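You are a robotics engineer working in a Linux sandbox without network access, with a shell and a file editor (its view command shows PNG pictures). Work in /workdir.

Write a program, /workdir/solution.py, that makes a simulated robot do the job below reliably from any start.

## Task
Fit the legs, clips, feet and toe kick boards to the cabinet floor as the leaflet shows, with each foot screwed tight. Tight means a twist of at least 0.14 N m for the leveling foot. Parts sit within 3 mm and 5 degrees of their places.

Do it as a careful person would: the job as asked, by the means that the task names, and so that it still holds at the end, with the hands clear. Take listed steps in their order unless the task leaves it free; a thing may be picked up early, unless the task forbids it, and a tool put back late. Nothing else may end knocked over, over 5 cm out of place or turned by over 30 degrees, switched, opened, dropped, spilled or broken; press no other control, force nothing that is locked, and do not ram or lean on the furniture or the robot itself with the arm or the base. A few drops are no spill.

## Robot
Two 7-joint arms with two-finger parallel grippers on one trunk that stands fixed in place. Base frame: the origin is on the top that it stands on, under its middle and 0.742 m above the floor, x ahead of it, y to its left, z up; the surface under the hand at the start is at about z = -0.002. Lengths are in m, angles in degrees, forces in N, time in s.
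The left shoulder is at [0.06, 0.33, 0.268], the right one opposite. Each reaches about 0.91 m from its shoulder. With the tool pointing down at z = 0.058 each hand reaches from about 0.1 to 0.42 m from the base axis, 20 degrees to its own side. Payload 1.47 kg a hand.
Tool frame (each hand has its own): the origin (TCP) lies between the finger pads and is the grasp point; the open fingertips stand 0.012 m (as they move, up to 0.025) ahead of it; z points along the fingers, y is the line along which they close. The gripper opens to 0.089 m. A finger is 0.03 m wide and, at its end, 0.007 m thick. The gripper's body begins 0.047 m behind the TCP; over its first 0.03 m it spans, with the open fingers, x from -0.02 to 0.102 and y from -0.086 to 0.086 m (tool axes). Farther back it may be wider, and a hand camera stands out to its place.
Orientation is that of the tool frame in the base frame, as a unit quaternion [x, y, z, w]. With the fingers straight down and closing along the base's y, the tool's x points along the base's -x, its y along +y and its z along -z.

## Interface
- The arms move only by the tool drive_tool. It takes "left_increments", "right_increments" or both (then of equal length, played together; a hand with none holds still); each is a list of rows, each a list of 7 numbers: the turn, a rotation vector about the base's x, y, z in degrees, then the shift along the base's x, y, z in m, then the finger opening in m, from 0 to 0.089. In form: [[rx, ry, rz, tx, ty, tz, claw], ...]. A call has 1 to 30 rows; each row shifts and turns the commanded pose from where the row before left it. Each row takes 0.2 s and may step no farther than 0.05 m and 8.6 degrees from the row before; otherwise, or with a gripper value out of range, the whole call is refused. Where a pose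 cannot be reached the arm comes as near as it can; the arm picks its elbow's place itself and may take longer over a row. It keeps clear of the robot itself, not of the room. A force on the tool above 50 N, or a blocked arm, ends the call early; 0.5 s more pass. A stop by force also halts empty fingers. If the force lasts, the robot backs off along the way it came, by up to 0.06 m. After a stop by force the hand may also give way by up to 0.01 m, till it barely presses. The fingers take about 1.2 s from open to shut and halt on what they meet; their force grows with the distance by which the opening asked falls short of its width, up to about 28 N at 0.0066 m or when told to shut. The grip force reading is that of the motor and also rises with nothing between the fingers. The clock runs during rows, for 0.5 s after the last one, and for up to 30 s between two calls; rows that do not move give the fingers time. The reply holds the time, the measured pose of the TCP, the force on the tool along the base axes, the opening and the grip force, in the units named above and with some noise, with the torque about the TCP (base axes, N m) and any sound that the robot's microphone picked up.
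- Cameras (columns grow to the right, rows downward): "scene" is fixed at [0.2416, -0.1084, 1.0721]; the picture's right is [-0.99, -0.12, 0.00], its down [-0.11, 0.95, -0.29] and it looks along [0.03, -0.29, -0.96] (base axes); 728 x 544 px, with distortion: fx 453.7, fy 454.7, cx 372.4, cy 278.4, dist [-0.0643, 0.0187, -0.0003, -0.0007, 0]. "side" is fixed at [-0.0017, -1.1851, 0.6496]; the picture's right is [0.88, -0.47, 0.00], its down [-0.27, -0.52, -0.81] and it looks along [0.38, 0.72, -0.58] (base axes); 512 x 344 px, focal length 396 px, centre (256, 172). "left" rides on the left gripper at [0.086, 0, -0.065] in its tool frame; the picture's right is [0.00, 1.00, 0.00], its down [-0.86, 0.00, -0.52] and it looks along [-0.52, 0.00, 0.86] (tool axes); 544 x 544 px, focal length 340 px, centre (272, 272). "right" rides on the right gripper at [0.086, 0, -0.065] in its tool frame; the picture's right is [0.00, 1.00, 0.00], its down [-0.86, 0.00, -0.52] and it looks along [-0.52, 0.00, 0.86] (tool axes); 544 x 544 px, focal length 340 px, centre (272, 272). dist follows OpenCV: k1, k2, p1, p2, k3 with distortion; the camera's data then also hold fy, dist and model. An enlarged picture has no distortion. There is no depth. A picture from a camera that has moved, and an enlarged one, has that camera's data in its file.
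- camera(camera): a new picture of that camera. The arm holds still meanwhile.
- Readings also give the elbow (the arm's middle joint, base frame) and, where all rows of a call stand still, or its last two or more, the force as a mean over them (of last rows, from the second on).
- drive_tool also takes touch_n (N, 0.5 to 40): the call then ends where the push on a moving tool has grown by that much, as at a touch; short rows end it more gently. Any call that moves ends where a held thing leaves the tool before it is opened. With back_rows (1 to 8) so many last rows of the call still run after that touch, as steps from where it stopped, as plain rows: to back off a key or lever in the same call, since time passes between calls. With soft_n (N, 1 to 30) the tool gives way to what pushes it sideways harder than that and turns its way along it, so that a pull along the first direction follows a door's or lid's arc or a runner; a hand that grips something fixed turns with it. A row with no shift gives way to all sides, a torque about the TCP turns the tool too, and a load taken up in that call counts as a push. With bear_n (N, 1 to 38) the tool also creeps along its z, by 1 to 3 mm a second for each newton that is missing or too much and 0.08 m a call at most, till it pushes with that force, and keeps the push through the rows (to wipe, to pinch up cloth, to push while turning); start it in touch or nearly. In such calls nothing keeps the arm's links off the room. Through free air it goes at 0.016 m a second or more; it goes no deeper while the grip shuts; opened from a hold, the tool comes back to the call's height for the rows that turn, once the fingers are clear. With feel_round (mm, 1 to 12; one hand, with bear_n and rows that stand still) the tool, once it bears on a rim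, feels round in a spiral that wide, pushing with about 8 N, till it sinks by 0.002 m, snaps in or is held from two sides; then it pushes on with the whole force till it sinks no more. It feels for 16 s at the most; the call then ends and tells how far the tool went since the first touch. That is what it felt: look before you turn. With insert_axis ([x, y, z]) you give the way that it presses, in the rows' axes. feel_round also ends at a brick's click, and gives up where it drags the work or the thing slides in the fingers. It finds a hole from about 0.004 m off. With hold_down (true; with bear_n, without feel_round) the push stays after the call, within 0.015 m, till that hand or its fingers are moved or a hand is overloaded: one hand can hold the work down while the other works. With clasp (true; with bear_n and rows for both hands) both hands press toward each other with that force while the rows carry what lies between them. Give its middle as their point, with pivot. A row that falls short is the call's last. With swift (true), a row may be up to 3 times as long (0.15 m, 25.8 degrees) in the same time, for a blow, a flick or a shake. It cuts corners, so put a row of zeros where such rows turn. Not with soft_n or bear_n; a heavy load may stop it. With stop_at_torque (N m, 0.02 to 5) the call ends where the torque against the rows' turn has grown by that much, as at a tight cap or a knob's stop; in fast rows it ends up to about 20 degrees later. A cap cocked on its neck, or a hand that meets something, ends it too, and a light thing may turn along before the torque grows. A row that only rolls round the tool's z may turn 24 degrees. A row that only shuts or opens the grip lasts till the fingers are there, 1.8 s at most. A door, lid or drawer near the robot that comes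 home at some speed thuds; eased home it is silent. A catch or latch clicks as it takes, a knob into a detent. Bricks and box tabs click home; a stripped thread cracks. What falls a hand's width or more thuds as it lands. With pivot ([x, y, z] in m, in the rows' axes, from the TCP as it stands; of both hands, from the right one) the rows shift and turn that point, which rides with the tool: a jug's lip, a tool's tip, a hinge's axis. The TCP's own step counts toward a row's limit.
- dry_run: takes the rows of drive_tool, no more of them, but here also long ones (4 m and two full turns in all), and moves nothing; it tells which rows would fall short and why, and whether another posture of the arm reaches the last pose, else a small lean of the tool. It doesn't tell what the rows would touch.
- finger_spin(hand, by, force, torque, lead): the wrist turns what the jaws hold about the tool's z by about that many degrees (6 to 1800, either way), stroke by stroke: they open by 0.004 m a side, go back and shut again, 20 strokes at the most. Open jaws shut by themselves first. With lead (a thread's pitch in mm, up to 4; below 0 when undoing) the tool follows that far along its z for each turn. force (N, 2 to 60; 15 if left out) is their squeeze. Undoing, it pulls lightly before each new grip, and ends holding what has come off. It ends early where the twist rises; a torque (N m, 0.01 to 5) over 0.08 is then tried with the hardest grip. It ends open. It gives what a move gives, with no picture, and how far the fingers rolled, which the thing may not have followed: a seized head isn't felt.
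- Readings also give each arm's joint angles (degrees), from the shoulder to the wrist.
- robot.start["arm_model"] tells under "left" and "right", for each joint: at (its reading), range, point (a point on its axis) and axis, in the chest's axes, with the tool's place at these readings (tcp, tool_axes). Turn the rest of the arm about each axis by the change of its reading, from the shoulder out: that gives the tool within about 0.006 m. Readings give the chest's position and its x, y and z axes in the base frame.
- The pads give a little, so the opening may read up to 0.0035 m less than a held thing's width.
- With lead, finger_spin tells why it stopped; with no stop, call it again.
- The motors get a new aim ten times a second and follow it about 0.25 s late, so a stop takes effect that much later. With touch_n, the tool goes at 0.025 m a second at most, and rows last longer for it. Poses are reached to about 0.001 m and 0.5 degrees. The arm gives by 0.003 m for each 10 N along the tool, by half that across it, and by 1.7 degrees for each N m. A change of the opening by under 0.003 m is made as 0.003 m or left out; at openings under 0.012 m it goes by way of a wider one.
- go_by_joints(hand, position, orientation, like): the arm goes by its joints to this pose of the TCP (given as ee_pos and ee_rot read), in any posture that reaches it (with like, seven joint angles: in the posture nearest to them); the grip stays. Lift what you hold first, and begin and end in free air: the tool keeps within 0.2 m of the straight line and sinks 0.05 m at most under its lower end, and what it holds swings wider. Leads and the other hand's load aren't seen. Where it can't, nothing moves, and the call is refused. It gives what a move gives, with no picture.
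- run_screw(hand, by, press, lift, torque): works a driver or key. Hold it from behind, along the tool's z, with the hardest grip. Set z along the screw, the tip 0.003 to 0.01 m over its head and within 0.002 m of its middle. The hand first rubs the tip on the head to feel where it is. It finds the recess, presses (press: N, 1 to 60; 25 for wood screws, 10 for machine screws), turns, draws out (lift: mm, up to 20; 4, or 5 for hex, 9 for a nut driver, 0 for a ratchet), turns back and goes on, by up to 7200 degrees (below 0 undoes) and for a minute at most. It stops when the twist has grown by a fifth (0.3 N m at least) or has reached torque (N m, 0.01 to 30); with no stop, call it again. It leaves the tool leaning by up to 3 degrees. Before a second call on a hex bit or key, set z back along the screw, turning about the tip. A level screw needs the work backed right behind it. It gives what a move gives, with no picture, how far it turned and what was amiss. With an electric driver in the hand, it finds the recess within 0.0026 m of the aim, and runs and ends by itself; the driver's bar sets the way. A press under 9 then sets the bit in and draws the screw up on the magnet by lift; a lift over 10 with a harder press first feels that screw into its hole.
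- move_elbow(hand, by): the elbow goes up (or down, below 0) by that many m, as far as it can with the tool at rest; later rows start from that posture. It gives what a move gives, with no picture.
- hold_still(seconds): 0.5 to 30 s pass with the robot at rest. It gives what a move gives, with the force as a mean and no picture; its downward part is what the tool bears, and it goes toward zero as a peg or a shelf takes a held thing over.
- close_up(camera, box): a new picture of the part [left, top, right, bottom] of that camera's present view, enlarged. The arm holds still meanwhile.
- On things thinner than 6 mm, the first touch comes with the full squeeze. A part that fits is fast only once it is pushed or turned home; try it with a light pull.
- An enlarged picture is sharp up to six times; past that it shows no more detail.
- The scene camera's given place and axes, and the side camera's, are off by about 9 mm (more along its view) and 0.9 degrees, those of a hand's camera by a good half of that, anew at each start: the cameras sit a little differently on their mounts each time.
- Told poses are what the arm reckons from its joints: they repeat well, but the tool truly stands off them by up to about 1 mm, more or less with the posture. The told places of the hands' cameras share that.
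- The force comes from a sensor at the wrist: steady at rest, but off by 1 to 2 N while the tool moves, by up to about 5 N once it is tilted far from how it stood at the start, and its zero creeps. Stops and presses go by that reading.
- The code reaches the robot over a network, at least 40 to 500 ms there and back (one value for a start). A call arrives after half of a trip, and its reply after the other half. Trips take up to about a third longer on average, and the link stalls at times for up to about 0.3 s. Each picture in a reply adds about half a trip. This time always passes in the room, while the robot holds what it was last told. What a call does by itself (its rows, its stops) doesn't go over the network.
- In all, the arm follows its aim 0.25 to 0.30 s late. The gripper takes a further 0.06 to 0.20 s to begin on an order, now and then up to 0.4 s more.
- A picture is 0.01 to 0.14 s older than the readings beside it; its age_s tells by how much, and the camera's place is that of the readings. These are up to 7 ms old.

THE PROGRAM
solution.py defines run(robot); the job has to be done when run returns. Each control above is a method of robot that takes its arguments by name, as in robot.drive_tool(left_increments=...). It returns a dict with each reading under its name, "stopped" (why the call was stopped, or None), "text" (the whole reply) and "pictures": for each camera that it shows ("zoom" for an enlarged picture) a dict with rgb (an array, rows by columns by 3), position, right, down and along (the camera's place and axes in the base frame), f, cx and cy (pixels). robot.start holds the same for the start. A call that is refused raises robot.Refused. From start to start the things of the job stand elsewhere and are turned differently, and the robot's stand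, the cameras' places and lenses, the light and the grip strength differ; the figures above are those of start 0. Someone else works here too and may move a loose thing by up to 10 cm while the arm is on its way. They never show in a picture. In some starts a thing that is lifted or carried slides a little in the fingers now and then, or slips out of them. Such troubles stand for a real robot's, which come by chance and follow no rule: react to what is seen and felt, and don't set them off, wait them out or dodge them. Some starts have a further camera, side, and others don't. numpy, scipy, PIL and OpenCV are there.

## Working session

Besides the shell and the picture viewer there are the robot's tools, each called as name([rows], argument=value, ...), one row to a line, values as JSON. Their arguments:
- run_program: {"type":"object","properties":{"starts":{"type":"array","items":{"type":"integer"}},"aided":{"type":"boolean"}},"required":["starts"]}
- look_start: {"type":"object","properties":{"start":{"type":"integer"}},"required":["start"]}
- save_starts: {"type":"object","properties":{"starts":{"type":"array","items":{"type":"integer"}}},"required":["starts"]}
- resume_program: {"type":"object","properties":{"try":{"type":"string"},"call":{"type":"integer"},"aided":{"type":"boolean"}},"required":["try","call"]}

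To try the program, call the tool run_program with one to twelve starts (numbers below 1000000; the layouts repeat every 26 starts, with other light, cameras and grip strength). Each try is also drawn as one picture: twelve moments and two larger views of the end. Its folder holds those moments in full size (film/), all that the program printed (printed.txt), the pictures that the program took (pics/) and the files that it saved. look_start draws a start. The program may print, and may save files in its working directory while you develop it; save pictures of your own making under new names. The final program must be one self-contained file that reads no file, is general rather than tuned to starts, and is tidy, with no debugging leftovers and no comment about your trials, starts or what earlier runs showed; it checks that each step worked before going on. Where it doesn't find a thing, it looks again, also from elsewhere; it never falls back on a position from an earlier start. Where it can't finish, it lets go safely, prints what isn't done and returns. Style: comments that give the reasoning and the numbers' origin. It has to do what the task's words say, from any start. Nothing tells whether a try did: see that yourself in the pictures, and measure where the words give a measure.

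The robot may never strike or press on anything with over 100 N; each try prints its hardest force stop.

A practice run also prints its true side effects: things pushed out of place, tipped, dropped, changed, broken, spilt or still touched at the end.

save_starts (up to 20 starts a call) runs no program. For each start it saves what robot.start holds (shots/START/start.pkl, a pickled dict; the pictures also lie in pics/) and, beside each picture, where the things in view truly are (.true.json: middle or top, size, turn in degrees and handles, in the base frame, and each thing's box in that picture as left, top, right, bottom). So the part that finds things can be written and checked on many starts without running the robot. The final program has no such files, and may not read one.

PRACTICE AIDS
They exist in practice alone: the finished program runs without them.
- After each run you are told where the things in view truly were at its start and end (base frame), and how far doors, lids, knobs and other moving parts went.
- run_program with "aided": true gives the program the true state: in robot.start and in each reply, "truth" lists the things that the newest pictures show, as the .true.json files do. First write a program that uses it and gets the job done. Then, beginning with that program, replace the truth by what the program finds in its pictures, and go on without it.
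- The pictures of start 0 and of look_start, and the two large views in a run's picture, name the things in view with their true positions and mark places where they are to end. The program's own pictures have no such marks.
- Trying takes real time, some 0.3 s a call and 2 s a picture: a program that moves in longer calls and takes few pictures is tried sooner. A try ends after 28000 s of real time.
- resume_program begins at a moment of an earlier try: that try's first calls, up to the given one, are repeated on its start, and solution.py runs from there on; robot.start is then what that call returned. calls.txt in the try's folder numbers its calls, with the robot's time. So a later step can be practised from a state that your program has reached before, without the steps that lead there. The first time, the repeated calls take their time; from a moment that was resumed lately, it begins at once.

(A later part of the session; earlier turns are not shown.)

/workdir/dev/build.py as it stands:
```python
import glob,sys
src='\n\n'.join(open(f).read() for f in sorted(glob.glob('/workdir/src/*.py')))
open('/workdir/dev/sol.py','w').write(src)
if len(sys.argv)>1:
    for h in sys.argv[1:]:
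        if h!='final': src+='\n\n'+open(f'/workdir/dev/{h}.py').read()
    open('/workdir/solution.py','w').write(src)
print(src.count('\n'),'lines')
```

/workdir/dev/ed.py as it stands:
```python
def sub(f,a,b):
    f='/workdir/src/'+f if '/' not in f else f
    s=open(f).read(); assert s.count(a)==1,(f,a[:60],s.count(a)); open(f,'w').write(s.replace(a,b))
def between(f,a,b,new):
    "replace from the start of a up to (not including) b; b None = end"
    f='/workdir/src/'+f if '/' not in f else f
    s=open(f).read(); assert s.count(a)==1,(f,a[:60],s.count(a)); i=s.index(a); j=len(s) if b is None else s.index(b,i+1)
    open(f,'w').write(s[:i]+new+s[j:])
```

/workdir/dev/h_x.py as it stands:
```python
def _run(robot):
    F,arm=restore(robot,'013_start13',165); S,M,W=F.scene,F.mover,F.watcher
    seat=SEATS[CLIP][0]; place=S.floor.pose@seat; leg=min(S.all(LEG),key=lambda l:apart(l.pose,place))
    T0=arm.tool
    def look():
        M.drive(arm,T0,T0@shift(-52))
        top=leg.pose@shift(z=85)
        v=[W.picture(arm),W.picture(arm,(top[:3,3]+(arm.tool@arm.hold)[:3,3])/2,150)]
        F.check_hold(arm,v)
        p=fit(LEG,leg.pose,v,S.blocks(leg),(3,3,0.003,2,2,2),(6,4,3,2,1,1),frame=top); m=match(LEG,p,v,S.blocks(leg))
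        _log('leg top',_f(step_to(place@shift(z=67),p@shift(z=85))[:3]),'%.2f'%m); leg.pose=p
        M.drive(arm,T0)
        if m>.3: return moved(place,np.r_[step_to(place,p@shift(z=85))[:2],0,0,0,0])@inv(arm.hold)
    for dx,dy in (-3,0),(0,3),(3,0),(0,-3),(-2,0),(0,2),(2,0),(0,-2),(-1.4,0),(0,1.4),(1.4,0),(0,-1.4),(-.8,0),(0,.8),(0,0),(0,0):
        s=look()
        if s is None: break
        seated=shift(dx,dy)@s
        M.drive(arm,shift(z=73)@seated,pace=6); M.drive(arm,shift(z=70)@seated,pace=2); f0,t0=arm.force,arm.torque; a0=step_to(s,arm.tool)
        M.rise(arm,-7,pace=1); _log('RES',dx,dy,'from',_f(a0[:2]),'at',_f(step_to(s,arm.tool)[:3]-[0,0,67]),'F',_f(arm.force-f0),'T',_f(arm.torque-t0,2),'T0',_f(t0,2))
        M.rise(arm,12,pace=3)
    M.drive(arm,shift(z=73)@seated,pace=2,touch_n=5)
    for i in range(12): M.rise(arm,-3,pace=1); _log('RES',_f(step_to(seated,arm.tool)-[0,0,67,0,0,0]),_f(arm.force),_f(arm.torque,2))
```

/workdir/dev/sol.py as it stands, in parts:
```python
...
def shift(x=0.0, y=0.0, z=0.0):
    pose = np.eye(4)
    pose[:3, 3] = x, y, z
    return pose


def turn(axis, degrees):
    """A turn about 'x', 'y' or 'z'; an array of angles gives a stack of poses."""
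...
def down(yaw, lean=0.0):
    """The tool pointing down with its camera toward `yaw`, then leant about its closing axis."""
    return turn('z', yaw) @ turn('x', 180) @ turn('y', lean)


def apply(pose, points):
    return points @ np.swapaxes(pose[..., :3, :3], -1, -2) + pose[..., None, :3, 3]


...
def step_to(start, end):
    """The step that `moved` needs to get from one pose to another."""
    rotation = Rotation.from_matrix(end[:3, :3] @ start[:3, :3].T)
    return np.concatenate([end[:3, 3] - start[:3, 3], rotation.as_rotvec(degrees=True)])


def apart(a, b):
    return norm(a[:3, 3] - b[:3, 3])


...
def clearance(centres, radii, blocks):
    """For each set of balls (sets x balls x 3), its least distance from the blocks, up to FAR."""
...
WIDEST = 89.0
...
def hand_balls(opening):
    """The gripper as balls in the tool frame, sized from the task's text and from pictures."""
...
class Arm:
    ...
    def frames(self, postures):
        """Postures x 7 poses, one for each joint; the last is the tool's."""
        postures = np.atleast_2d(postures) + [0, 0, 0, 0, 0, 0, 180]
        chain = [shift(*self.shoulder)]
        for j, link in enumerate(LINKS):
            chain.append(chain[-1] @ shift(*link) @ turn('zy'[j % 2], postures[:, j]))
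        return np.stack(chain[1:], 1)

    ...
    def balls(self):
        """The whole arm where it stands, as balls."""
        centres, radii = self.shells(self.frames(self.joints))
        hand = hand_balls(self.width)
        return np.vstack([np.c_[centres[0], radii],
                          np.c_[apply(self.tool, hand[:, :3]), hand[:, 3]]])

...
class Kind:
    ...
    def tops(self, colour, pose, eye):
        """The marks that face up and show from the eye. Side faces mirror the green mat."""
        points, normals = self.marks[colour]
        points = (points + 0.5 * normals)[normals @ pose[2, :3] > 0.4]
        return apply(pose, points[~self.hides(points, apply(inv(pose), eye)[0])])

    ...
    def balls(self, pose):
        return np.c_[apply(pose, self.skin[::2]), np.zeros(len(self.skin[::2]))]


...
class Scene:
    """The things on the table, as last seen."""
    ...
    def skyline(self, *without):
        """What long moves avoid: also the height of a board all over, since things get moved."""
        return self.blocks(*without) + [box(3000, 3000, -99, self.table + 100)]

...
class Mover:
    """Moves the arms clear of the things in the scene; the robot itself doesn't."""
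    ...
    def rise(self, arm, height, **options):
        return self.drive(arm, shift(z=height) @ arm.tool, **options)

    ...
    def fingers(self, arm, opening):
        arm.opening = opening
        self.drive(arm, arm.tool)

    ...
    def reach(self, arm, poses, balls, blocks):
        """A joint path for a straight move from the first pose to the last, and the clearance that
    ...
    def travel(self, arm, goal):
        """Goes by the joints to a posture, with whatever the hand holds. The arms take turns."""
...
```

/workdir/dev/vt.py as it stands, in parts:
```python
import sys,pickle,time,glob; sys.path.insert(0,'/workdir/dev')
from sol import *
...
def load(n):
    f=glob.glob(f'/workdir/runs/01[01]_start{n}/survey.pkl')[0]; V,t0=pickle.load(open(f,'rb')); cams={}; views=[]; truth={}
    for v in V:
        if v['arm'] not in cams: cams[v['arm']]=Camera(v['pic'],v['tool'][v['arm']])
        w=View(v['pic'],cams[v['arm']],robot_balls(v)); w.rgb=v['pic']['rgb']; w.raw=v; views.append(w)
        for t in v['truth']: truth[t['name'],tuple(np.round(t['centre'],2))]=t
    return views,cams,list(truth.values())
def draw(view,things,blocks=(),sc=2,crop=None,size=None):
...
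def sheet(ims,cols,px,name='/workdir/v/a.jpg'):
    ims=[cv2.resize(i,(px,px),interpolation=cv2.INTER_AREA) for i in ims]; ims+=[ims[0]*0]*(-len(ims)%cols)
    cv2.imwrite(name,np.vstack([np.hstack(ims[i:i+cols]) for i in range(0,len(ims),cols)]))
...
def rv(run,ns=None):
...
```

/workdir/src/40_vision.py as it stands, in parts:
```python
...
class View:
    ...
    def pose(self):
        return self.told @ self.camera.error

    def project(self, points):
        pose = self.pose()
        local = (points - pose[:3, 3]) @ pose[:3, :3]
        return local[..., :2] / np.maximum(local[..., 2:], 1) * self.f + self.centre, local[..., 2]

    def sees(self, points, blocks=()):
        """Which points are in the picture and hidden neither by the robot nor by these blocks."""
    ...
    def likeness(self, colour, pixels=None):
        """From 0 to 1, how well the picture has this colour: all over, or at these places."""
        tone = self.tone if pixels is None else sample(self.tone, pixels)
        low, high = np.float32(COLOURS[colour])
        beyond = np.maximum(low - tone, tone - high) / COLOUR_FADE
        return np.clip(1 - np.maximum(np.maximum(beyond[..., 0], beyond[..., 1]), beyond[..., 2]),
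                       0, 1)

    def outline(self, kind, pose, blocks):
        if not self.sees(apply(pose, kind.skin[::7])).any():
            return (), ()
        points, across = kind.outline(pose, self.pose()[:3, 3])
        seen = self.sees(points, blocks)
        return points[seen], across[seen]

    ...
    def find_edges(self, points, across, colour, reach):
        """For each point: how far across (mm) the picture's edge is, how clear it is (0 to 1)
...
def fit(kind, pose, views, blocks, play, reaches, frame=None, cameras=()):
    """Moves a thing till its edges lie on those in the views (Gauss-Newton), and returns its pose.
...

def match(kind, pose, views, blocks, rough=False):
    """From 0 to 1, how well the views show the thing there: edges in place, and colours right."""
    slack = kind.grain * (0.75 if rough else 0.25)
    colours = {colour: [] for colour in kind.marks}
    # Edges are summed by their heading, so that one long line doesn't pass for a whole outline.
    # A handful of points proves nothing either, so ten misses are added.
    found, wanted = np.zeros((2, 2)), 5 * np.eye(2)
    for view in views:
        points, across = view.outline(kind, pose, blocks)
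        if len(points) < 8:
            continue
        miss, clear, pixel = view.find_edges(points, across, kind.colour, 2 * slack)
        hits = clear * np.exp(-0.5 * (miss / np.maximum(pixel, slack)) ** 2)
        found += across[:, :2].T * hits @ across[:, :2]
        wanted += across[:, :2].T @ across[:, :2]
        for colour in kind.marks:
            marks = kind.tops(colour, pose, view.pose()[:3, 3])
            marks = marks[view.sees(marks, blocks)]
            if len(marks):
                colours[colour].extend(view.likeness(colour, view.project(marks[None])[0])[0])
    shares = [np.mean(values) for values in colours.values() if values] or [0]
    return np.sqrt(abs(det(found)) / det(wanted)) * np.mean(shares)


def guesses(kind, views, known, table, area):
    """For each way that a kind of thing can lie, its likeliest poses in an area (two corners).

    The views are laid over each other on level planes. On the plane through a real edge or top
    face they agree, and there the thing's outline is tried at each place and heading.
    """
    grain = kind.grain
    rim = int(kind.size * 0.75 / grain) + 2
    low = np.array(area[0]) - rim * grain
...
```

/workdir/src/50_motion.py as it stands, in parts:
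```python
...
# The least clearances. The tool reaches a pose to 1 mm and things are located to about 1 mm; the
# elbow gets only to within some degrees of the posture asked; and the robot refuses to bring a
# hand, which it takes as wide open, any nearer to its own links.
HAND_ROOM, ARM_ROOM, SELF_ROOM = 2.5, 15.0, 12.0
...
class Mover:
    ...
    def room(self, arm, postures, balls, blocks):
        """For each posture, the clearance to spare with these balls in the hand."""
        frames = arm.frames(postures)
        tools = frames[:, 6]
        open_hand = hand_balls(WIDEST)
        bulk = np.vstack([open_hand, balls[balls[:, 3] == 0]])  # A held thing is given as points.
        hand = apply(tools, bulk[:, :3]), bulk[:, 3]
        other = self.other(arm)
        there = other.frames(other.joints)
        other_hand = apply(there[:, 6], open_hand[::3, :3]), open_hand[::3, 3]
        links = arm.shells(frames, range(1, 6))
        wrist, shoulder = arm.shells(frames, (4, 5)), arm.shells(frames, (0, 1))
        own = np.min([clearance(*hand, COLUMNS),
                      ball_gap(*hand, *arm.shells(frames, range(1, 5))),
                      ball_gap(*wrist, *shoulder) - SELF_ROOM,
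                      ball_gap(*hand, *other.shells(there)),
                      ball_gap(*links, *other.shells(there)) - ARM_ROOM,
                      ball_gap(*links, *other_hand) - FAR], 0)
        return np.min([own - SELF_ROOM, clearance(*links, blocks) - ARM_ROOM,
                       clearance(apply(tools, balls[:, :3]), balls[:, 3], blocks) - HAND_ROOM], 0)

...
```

```bash
cd /workdir && cat > /tmp/e.py <<'E'
from ed import *
# ---- vision: edges and colours apart
between('40_vision.py','def match(kind','def guesses(','''def edge_match(kind, pose, views, blocks, rough=False):
    """From 0 to 1, how much of the thing's outline the views show in place."""
    slack = kind.grain * (0.75 if rough else 0.25)
    # Edges are summed by their heading, so that one long line doesn't pass for a whole outline.
    # A handful of points proves nothing either, so ten misses are added.
    found, wanted = np.zeros((2, 2)), 5 * np.eye(2)
    for view in views:
        points, across = view.outline(kind, pose, blocks)
        if len(points) >= 8:
            miss, clear, pixel = view.find_edges(points, across, kind.colour, 2 * slack)
            hits = clear * np.exp(-0.5 * (miss / np.maximum(pixel, slack)) ** 2)
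            found += across[:, :2].T * hits @ across[:, :2]
            wanted += across[:, :2].T @ across[:, :2]
    return np.sqrt(abs(det(found)) / det(wanted))


def match(kind, pose, views, blocks, rough=False):
    """From 0 to 1, how well the views show the thing there: edges in place, and colours right."""
    views = [view for view in views if view.sees(apply(pose, kind.skin[::7])).any()]
    shares = []
    for colour in kind.marks:
        values = []
        for view in views:
            marks = kind.tops(colour, pose, view.pose()[:3, 3])
            marks = marks[view.sees(marks, blocks)]
            if len(marks):
                values.extend(view.likeness(colour, view.project(marks[None])[0])[0])
        shares += [np.mean(values)] if values else []
    return edge_match(kind, pose, views, blocks, rough) * np.mean(shares or [0])


''')
# ---- motion
sub('50_motion.py','''elbow gets only to within some degrees of the posture asked; and the robot refuses to bring a
# hand, which it takes as wide open, any nearer to its own links.''','''elbow gets only to within some degrees of the posture asked; and the robot refuses to bring a
# hand any nearer to its own links.''')
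between('50_motion.py','        tools = frames[:, 6]\n','        links = arm.shells','''        hand = apply(frames[:, 6], balls[:, :3]), balls[:, 3]
        other = self.other(arm)
        there, other_balls = other.frames(other.joints), hand_balls(WIDEST)[::3]
        other_hand = apply(there[:, 6], other_balls[:, :3]), other_balls[:, 3]
''')
sub('50_motion.py','clearance(apply(tools, balls[:, :3]), balls[:, 3], blocks) - HAND_ROOM], 0)','clearance(*hand, blocks) - HAND_ROOM], 0)')
E
PYTHONPATH=dev python3 /tmp/e.py && python3 dev/build.py && ls /tmp/fit*.pkl | wc -l; export OMP_NUM_THREADS=1; (python3 dev/t_plan.py 2 9 16 0 > /tmp/o1 &  python3 dev/t_plan.py 1 21 19 8 > /tmp/o2; wait); cat /tmp/o1 /tmp/o2
cat > /tmp/b.py <<'E'
import sys; sys.path.insert(0,'/workdir/dev')
from vt import *
def hf(v,hold):
    k=v.held.kind; T=v.rec['tool']; p=fit(k,T@hold,[v],(),(3,.3,3,.01,5,.01),(8,6,4,2,1,1),frame=T); return edge_match(k,p,[v],()),inv(T)@p
for run in '013_start13','013_start7','013_start8','013_start0':
    V=rv(run); out=[]
    for n,v in V.items():
        if v.held is None or v.f>400: continue
        nom=inv(v.rec['grip']); m,h=hf(v,nom); s='%s %.2f'%(v.held.kind.name[0],m); w=[]
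        for d in (shift(z=-15),shift(z=-30),turn('y',20),turn('y',-20)):
            m2,h2=hf(v,d@nom)
            if apart(h,h2)>3: w.append(m2)
        out.append(s+'/%.2f'%max(w+[0]))
    print(run,', '.join(out))
E
python3 /tmp/b.py
```

```text
1622 lines
12
2 9s  |leg l0 l2 l0 r0 |clip r0 r0 r0 viar25[160.0, 30.0, 0] r1 |foot r0(320) r0(320) r0(170) viar10[266.0, -580.0, 51] r0(320) |board r0 r0
9 16s  |leg l0 l0 l0 l0 |clip r0 r0 viar2[110.0, 100.0, 0] l0 STUCK[[114.0, -218.0, 3.0]] |foot l0(320) r0(320) r0(320) viar45[110.0, -110.0, 51] l0(320) |board l0 r0
16 23s  |leg l0 l0 l0 STUCK[[126.0, 250.0, 33.0]] |clip r0 r0 r0 STUCK[[93.0, -423.0, -2.0]] |foot r0(320) r0(320) r0(320) viar2[320.0, -440.0, 0] r0(320) |board r20 l0
0 4s  slide[10.  3.] |leg r0 r0 r0 r0 |clip r0 r0 r0 r0 |foot r0(320) r0(320) r0(320) r0(320) |board r0 r0
1 14s  slide[29. -8.] |leg r0 r0 r1 r2 |clip r0 r0 r0 STUCK[[493.0, -669.0, -2.0]] |foot r0(320) r0(160) r0(320) r0(240) |board r0 r0
21 10s  slide[ 35. -20.] |leg r0 r0 r7 r0 |clip r0 r0 r0 STUCK[[385.0, -757.0, -2.0]] |foot r0(320) r0(140) viar3[360.0, -20.0, 0] r0(60) viar3[360.0, -20.0, 0] r0(280) |board r0 r0
19 7s  slide[35. 20.] |leg r0 r0 r0 r7 |clip r0 r0 r0 viar2[170.0, 100.0, 0] r1 |foot r0(320) r0(230) r0(210) r0(320) |board r0 r26
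8 12s  |leg r0 r0 r0 STUCK[[124.0, -394.0, 42.0]] |clip r0 r0 r0 r0 |foot r0(320) r0(320) r0(320) r0(320) |board r0 r0
013_start13 l 0.61/0.36, l 0.61/0.50, l 0.60/0.45, l 0.59/0.45, l 0.60/0.51, l 0.60/0.45, l 0.34/0.33, l 0.26/0.31, c 0.67/0.39, c 0.71/0.48, c 0.74/0.48, c 0.77/0.49, c 0.74/0.42, c 0.77/0.47, c 0.72/0.32, c 0.71/0.43, f 0.49/0.48, f 0.44/0.36
013_start7 l 0.59/0.46, l 0.60/0.48, l 0.59/0.47, l 0.57/0.39, l 0.60/0.50, l 0.59/0.41, l 0.60/0.47, l 0.58/0.43, c 0.74/0.36, c 0.76/0.41, c 0.70/0.36, c 0.74/0.38, c 0.77/0.47, c 0.79/0.49, c 0.74/0.44
013_start8 l 0.74/0.74, l 0.76/0.74
013_start0 l 0.56/0.51, l 0.55/0.44
```

```bash
cd /workdir && cat dev/h_self.py dev/t_self.py
```

```text
import pickle
def run(robot):
    S=Scene(); m=Mover(robot,S); out=[]; rng=np.random.default_rng(1); arm=m.arms[0]
    m.rise(m.arms[1],60)
    for yaw in range(-150,151,30):
        T0=shift(330,-330,330)@down(yaw)
        r=m.reach(arm,[T0],hand_balls(89),S.skyline())
        if not r: print('no',yaw); continue
        m.travel(arm,r[0][0])
        for lean in (0,20,-20,40,-40):
            if lean and (down(yaw,lean)[0,2]>-0.1): continue
            for z in (30,70,135,210):
                def tool(r): return shift(60+r,-330,z)@down(yaw,lean)
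                def ok(r):
                    P=[arm.tool,tool(260),tool(r)]; rows=[]
                    for a,b in zip(P,P[1:]):
                        s=step_to(a,b); rows.append([*map(float,s[3:]),*map(float,s[:3]/1000),0.05])
                    t=robot.dry_run(right_increments=rows)['text']
                    return 'every row is in reach' in t,t
                lo,hi=20,212; txt=''
                while hi-lo>3.1:
                    mid=(lo+hi)/2; o,t=ok(mid)
                    if o: hi=mid
                    else: lo=mid; txt=t
                out.append((yaw,lean,z,hi,arm.joints,txt))
    pickle.dump(out,open('self.pkl','wb'))
import sys; sys.path.insert(0,'/workdir/dev')
from vt import *
import collections,re
class Rb: start=pickle.load(open('/workdir/shots/0/start.pkl','rb'))
O=pickle.load(open('/workdir/runs/012_start0/self.pkl','rb')); M=Mover(Rb,Scene()); a=M.arms[0]; M.arms[1].joints=M.arms[1].parked
HIGHEST[:]=[175,118,175,183,175,178,175]; LOWEST[:]=[-175,-116,-175,-3,-175,-95,-175]
rows=collections.defaultdict(str); H=hand_balls(89)
for yaw,lean,z,r,q,txt in O:
    if 'body' not in txt or yaw<0: continue
    p=a.follow(q,shift(320,-330,z)@down(yaw,lean))
    p=p if p is None else a.follow(p[-1],shift(60+r,-330,z)@down(yaw,lean))
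    if p is None: continue
    g=M.room(a,p[-1:],H,[])[0]+SELF_ROOM
    c=apply(a.frames(p[-1])[0,6],H[:,:3]); d=norm(c[:,:2]-[60,-330],axis=1)-H[:,3]; d[c[:,2]>300]=999; i=d.argmin()
    rows[yaw,lean]+=' | z%3d r%3.0f gap %2.0f ax %2.0f@%3.0f'%(z,r,g,d[i],c[i,2])
for k,v in rows.items(): print('%4d %3d'%k,v)
```

```bash
cd /workdir && cat > dev/h_self.py <<'E'
import pickle
def run(robot):
    S=Scene(); m=Mover(robot,S); out=[]; arm=m.arms[0]
    m.rise(m.arms[1],60)
    for w in (46,60):
      m.fingers(arm,w)
      for yaw in (0,30,60,90,120,150,180,-120,-90,-60):
        r=m.reach(arm,[shift(330,-330,330)@down(yaw)],hand_balls(89),S.skyline())
        if not r: print('no',yaw); continue
        m.travel(arm,r[0][0])
        for lean in (0,20,-20,35,-35,50,-50):
            if lean and (down(yaw,lean)[0,2]>-0.1): continue
            for z in (22,50,80,160):
                def tool(r): return shift(60+r,-330,z)@down(yaw,lean)
                def ok(r):
                    P=[arm.tool,tool(260),tool(r)]; rows=[]
                    for a,b in zip(P,P[1:]):
                        s=step_to(a,b); rows.append([*map(float,s[3:]),*map(float,s[:3]/1000),w/1000])
                    t=robot.dry_run(right_increments=rows)['text']
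                    return 'every row is in reach' in t,t
                lo,hi=50,210; txt=''
                while hi-lo>2.6:
                    mid=(lo+hi)/2; o,t=ok(mid)
                    if o: hi=mid
                    else: lo=mid; txt=t
                out.append((w,yaw,lean,z,hi,arm.joints,txt))
    pickle.dump(out,open('self.pkl','wb'))
E
python3 dev/build.py h_self
```

```text
1651 lines
```

run_program(starts=[0])

```text
start 0: the program ran to its end; ended at 151 s after 1678 calls; force stops 0; side effects: none; picture: runs/017_start0/film.png
truly, at the start (base frame, m): cabinet floor middle [0.32, -0.337, 0.018], turned -90.0 degrees; cabinet leg middle [0.086, -0.201, 0.041], turned 29.0 degrees; toe kick clip middle [0.363, -0.825, 0.005], turned -104.0 degrees; cabinet leg middle [0.314, -0.07, 0.041], turned -90.0 degrees; toe kick clip middle [0.144, -0.527, 0.005], turned 143.0 degrees; cabinet leg middle [0.297, 0.017, 0.041], turned 16.0 degrees; toe kick clip middle [0.259, -0.791, 0.005], turned -30.0 degrees; cabinet leg middle [0.156, -0.091, 0.041], turned 37.0 degrees; toe kick clip middle [0.454, -0.785, 0.005], turned -35.0 degrees; toe kick board middle [0.328, -0.154, 0.048], turned -176.0 degrees; toe kick board middle [0.339, -0.53, 0.048], turned 3.0 degrees; leveling foot middle [0.197, -0.609, 0.02], turned -153.0 degrees; leveling foot middle [0.105, -0.663, 0.016], turned 11.0 degrees; leveling foot middle [0.233, -0.709, 0.016], turned -85.0 degrees; leveling foot middle [0.366, -0.72, 0.016], turned -25.0 degrees; leaflet middle [0.588, -0.132, 0.131], turned 91.0 degrees
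truly, at the end (base frame, m): cabinet floor middle [0.32, -0.337, 0.018], turned -90.0 degrees; cabinet leg middle [0.086, -0.201, 0.041], turned 29.0 degrees; toe kick clip middle [0.363, -0.825, 0.005], turned -104.0 degrees; cabinet leg middle [0.314, -0.07, 0.041], turned -90.0 degrees; toe kick clip middle [0.144, -0.527, 0.005], turned 143.0 degrees; cabinet leg middle [0.297, 0.017, 0.041], turned 16.0 degrees; toe kick clip middle [0.259, -0.791, 0.005], turned -30.0 degrees; cabinet leg middle [0.156, -0.091, 0.041], turned 37.0 degrees; toe kick clip middle [0.454, -0.785, 0.005], turned -35.0 degrees; toe kick board middle [0.328, -0.154, 0.048], turned -176.0 degrees; toe kick board middle [0.339, -0.53, 0.048], turned 3.0 degrees; leveling foot middle [0.197, -0.609, 0.02], turned -153.0 degrees; leveling foot middle [0.105, -0.663, 0.016], turned 11.0 degrees; leveling foot middle [0.233, -0.709, 0.016], turned -85.0 degrees; leveling foot middle [0.366, -0.72, 0.016], turned -25.0 degrees; board stand middle [0.327, -0.147, 0.007], turned 4.0 degrees
```

```bash
cd /workdir && cat > dev/t_self.py <<'E'
import sys; sys.path.insert(0,'/workdir/dev')
from vt import *
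import collections,re
O=pickle.load(open('/workdir/runs/017_start0/self.pkl','rb'))
rows=collections.defaultdict(str)
for w,yaw,lean,z,r,q,txt in O:
    if w!=46 or yaw<0: continue
    H=hand_balls(w); c=apply(shift(60+r,-330,z)@down(yaw,lean),H[:,:3]); d=norm(c[:,:2]-[60,-330],axis=1)-H[:,3]; d[c[:,2]>300]=999; i=d.argmin()
    rows[w,yaw,lean]+=' |%s r%3.0f ax%3.0f@%3.0f t%4.0f'%('B' if 'body' in txt else '-',r,d[i],c[i,2],H[i,2])
for k,v in rows.items(): print('%d %4d %3d'%k,v)
print(collections.Counter(re.sub(r'[-\d.]+','#',t[-1])[-150:] for t in O).most_common(3))
E
python3 dev/t_self.py
```

```text
46    0   0  |B r178 ax120@114 t -92 |- r165 ax107@142 t -92 |- r150 ax 92@172 t -92 |B r125 ax 67@252 t -92
46    0 -20  |B r 95 ax 71@121 t -92 |B r102 ax 78@149 t -92 |B r100 ax 76@179 t -92 |B r 92 ax 68@259 t -92
46    0 -35  |B r 90 ax 70@ 13 t  20 |B r105 ax 84@ 41 t  20 |B r105 ax 84@ 71 t  20 |B r 95 ax 75@151 t  20
46    0 -50  |B r 90 ax 69@ 18 t  20 |B r105 ax 83@ 46 t  20 |B r105 ax 83@ 76 t  20 |B r 95 ax 73@156 t  20
46   30   0  |B r178 ax125@114 t -92 |- r168 ax116@142 t -92 |- r152 ax101@172 t -92 |B r120 ax 69@252 t -92
46   30 -20  |B r105 ax 74@  8 t  20 |- r118 ax 86@ 36 t  20 |B r118 ax 86@ 66 t  20 |B r102 ax 71@146 t  20
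46   30 -35  |B r102 ax 69@ 13 t  20 |B r120 ax 86@ 41 t  20 |B r120 ax 86@ 71 t  20 |B r108 ax 73@151 t  20
46   30 -50  |B r102 ax 67@ 18 t  20 |B r120 ax 84@ 46 t  20 |B r120 ax 84@ 76 t  20 |B r108 ax 72@156 t  20
46   60   0  |B r178 ax116@ 76 t -54 |- r168 ax106@104 t -54 |- r152 ax 92@134 t -54 |B r120 ax 62@214 t -54
46   60 -20  |- r125 ax 82@ 72 t -54 |- r122 ax 80@100 t -54 |B r122 ax 80@130 t -54 |B r110 ax 70@210 t -54
46   60 -35  |B r115 ax 76@ 20 t   9 |B r122 ax 84@ 48 t   9 |B r122 ax 84@ 78 t   9 |B r112 ax 74@158 t   9
46   60 -50  |B r115 ax 76@ 23 t   9 |B r122 ax 84@ 51 t   9 |B r122 ax 84@ 81 t   9 |B r112 ax 74@161 t   9
46   90   0  |B r178 ax103@ 76 t -54 |- r168 ax 93@104 t -54 |- r152 ax 78@134 t -54 |B r135 ax 60@214 t -54
46  120   0  |B r178 ax116@ 76 t -54 |- r168 ax106@104 t -54 |- r152 ax 92@134 t -54 |B r122 ax 64@214 t -54
46  120  20  |B r122 ax 80@ 72 t -54 |B r122 ax 80@100 t -54 |B r122 ax 80@130 t -54 |B r112 ax 72@210 t -54
46  120  35  |B r115 ax 76@ 20 t   9 |B r122 ax 84@ 48 t   9 |B r122 ax 84@ 78 t   9 |B r110 ax 71@158 t   9
46  120  50  |B r115 ax 76@ 23 t   9 |B r122 ax 84@ 51 t   9 |B r122 ax 84@ 81 t   9 |B r112 ax 74@161 t   9
46  150   0  |B r178 ax 82@103 t -81 |- r168 ax 74@131 t -81 |- r152 ax 61@161 t -81 |B r142 ax 53@241 t -81
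46  150  20  |B r132 ax 61@131 t -81 |B r132 ax 61@159 t -81 |B r128 ax 56@189 t -81 |B r125 ax 54@269 t -81
46  150  35  |B r112 ax 63@143 t -81 |B r120 ax 70@171 t -81 |B r120 ax 70@201 t -81 |B r108 ax 58@281 t -81
46  150  50  |B r102 ax 67@ 18 t  20 |B r120 ax 84@ 46 t  20 |B r120 ax 84@ 76 t  20 |B r110 ax 74@156 t  20
46  180   0  |B r182 ax 64@103 t -81 |B r180 ax 61@131 t -81 |B r178 ax 58@161 t -81 |B r180 ax 61@241 t -81
46  180  20  |B r145 ax 59@131 t -81 |B r142 ax 57@159 t -81 |B r138 ax 52@189 t -81 |B r145 ax 59@269 t -81
46  180  35  |B r112 ax 57@143 t -81 |B r112 ax 57@171 t -81 |B r108 ax 52@201 t -81 |B r115 ax 60@281 t -81
46  180  50  |B r 90 ax 67@147 t -81 |B r105 ax 82@175 t -81 |B r105 ax 82@205 t -81 |B r 95 ax 72@285 t -81
[('; short by # m and # degrees; no clear posture reaches the last pose from here; it does with the tool turned by [#, #, #] degrees about the base axes)', 112), ("and would fall short: row # (row #: the arm would meet the robot's body; short by # m and # degrees; no clear posture reaches the last pose from here)", 82), ("and would fall short: row # (row #: the arm would meet the robot's body; short by # m and # degrees; another posture of the arm reaches the last pose)", 31)]
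```

```bash
cd /workdir && awk '/== pick/{c++} c==1' runs/013_start8/log.txt | cut -c1-200 | head -22; cat /tmp/a.py; ls shots
```

```text
  75  152.9 == pick right leg[124.0 -394.1 0.2|41.9 t0.0] g7
  76  185.0    r go  [135.0 -405.9 214.5|132.1 t44.7] F 0.9 -0.6 -1.8 T0.02 w88.9 
  78  186.4   confirm leg True m0.59 step 0.5 -0.2 -0.0 0.0 0.0 -0.1 true-est 0.5 0.3 -0.7 tilt 0
  79  188.7    r d4(-0.3 0.2 -0.5 -93.2)  [134.8 -406.3 121.2|131.6 t45.1] F 0.9 -0.5 -1.6 T0.01 w46.3 
  80  188.7   confirm leg True m0.69 step 0.2 0.1 -3.0 -0.0 0.0 -0.6 true-est 0.2 0.1 2.3 tilt 0
  81  192.3    r d11(-0.5 0.6 -0.0 -49.8) to5 [135.1 -406.6 71.7|131.3 t45.3] F 1.0 -0.4 -1.7 T0.04 w46.3 
  82  193.9    r d1(0.0 0.0 0.0 0.0)  [135.3 -406.5 71.3|131.3 t45.2] F 0.9 -0.9 -1.6 T0.02 w29.9 
  83  196.4    r d8(0.0 0.0 0.0 140.0)  [135.3 -406.7 211.7|131.1 t45.2] F 0.8 -0.2 -2.3 T0.02 w29.9 
  83  196.4 == fit_leg right [-90.0 -52.3 21.0|0.0 t0.0]
  84  199.0    r go  [432.5 -498.5 238.3|103.1 t44.9] F 1.4 0.1 -2.2 T0.14 w29.9 
  86  200.4   hold m0.46 off nominal 2.5 0.2 -0.6 -0.0 2.2 0.0 true-est 0.7 -1.7 -1.0 tilt 0
  86  200.4   confirm cabinet floor True m0.80 step 0.2 -0.6 0.0 0.0 0.0 0.1 true-est 0.7 0.6 -0.7 tilt 0
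  87  202.8    r d5(0.2 0.4 -0.8 -104.6)  [432.0 -499.8 133.4|103.2 t43.1] F 1.8 -0.1 -1.9 T0.16 w29.9 
  89  202.8   hold m0.50 off nominal 0.2 0.3 -6.0 0.0 -5.4 0.0 true-est -0.7 3.9 -2.7 tilt 2
  89  202.8   confirm cabinet floor True m0.86 step 0.4 -0.2 0.0 -0.0 -0.0 -0.1 true-est 0.2 0.8 -0.7 tilt 0
  90  205.0    r d1(-0.0 0.2 2.0 -19.6)  [433.1 -497.3 115.1|103.5 t49.9] F 1.7 0.0 -2.4 T0.19 w29.9 
  91  207.1    r d16(-0.1 -0.9 -0.5 -29.3) to4 [432.4 -498.7 108.4|102.9 t51.0] F 1.7 -0.3 -1.6 T0.17 w29.9  the row's line, as far along as the tool got
  92  216.2    r d1(0.0 0.0 0.0 0.0) be9 fe4 [433.8 -503.6 93.1|103.0 t49.5] F 1.6 -0.6 -1.3 T0.16 w29.9 s; the commanded pose is now the measured one
  93  218.1    r d6(-0.2 -1.6 5.8 -14.3) to20 [433.8 -503.5 92.6|103.2 t50.2] F 1.3 0.1 -1.5 T0.17 w29.9  the row's line, as far along as the tool got
  94  219.5    r d1(0.0 0.0 0.0 0.0)  [433.8 -503.5 92.6|103.2 t50.2] F 1.8 -0.3 -1.9 T0.18 w45.2 
  95  221.6    r d6(0.0 0.0 0.0 140.0)  [433.9 -503.0 232.8|103.1 t50.0] F 1.9 -0.1 -2.0 T0.19 w45.2 
import json,glob,pickle,cv2,numpy as np,sys
for s in map(int,sys.argv[1:]):
    fs=glob.glob(f'shots/{s}/pics/*.true.json')
    if not fs: continue
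    seen={}
    for f in fs:
        for t in json.load(open(f))['things']:
            seen[(t['name'],tuple(t['centre']))]=t
    d=pickle.load(open(f'shots/{s}/start.pkl','rb'))
    print('---',s,'L',d['left_ee_pos'],'R',d['right_ee_pos'],list(d['pictures']), d['arm_model']['right']['point'][0],d['chest position'])
    by={}
    for k in sorted(seen):
        t=seen[k]; by.setdefault(t['name'].split()[-1],[]).append('(%d,%d,%d|%d%s)'%(*[1000*c for c in t['centre']],t['yaw'],' T%d'%t['tilt'] if t['tilt'] else ''))
    print('  ',' '.join(k+':'+''.join(v) for k,v in by.items()))
0
1
10
11
12
13
14
15
16
17
18
19
2
20
21
22
23
24
25
26
27
28
3
32
4
5
7
8
9
```

```bash
cd /workdir && cat > /tmp/b.py <<'E'
import sys; sys.path.insert(0,'/workdir/dev')
from vt import *
ims=[]
for run,ns in ('013_start8',[86,88]),('013_start13',[143,259]),('013_start0',None):
    V=rv(run,ns)
    for n in ns or [n for n in V if V[n].held][:2]: ims.append(draw(V[n],[V[n].held],sc=1)[60:500,52:492])
sheet(ims,3,360)
E
rm -f v/a.jpg; python3 /tmp/b.py; python3 /tmp/a.py 0 26 | cut -c1-420
```

```text
--- 0 L [0.4539, -0.0874, 0.2946] R [0.0685, -0.7303, 0.3446] ['scene', 'right', 'left', 'side'] [0.06, -0.33, 0.0] [-0.0, -0.0, 0.2682]
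   floor:(320,-337,18|-90) leg:(86,-201,41|29)(156,-91,41|37)(297,17,41|16)(314,-70,41|-90) leaflet:(588,-132,131|91) foot:(105,-663,16|11)(197,-609,20|-153 T6)(233,-709,16|-85)(366,-720,16|-25) board:(328,-154,48|-176)(339,-530,48|3) clip:(144,-527,5|143)(259,-791,5|-30)(363,-825,5|-104)(454,-785,5|-35)
--- 26 L [0.3898, -0.0346, 0.3073] R [0.0678, -0.73, 0.3165] ['scene', 'right', 'left', 'side'] [0.06, -0.33, 0.0] [0.0001, 0.0, 0.2682]
   floor:(320,-337,18|-90) leg:(86,-201,41|29)(156,-91,41|37)(297,17,41|16)(314,-70,41|-90) leaflet:(588,-132,131|91) foot:(104,-663,16|11)(197,-609,20|-153 T6)(233,-709,16|-85)(366,-720,16|-25) board:(328,-154,49|-176)(339,-530,49|3) clip:(144,-527,6|143)(259,-791,6|-30)(363,-825,6|-104)(454,-785,6|-35)
```

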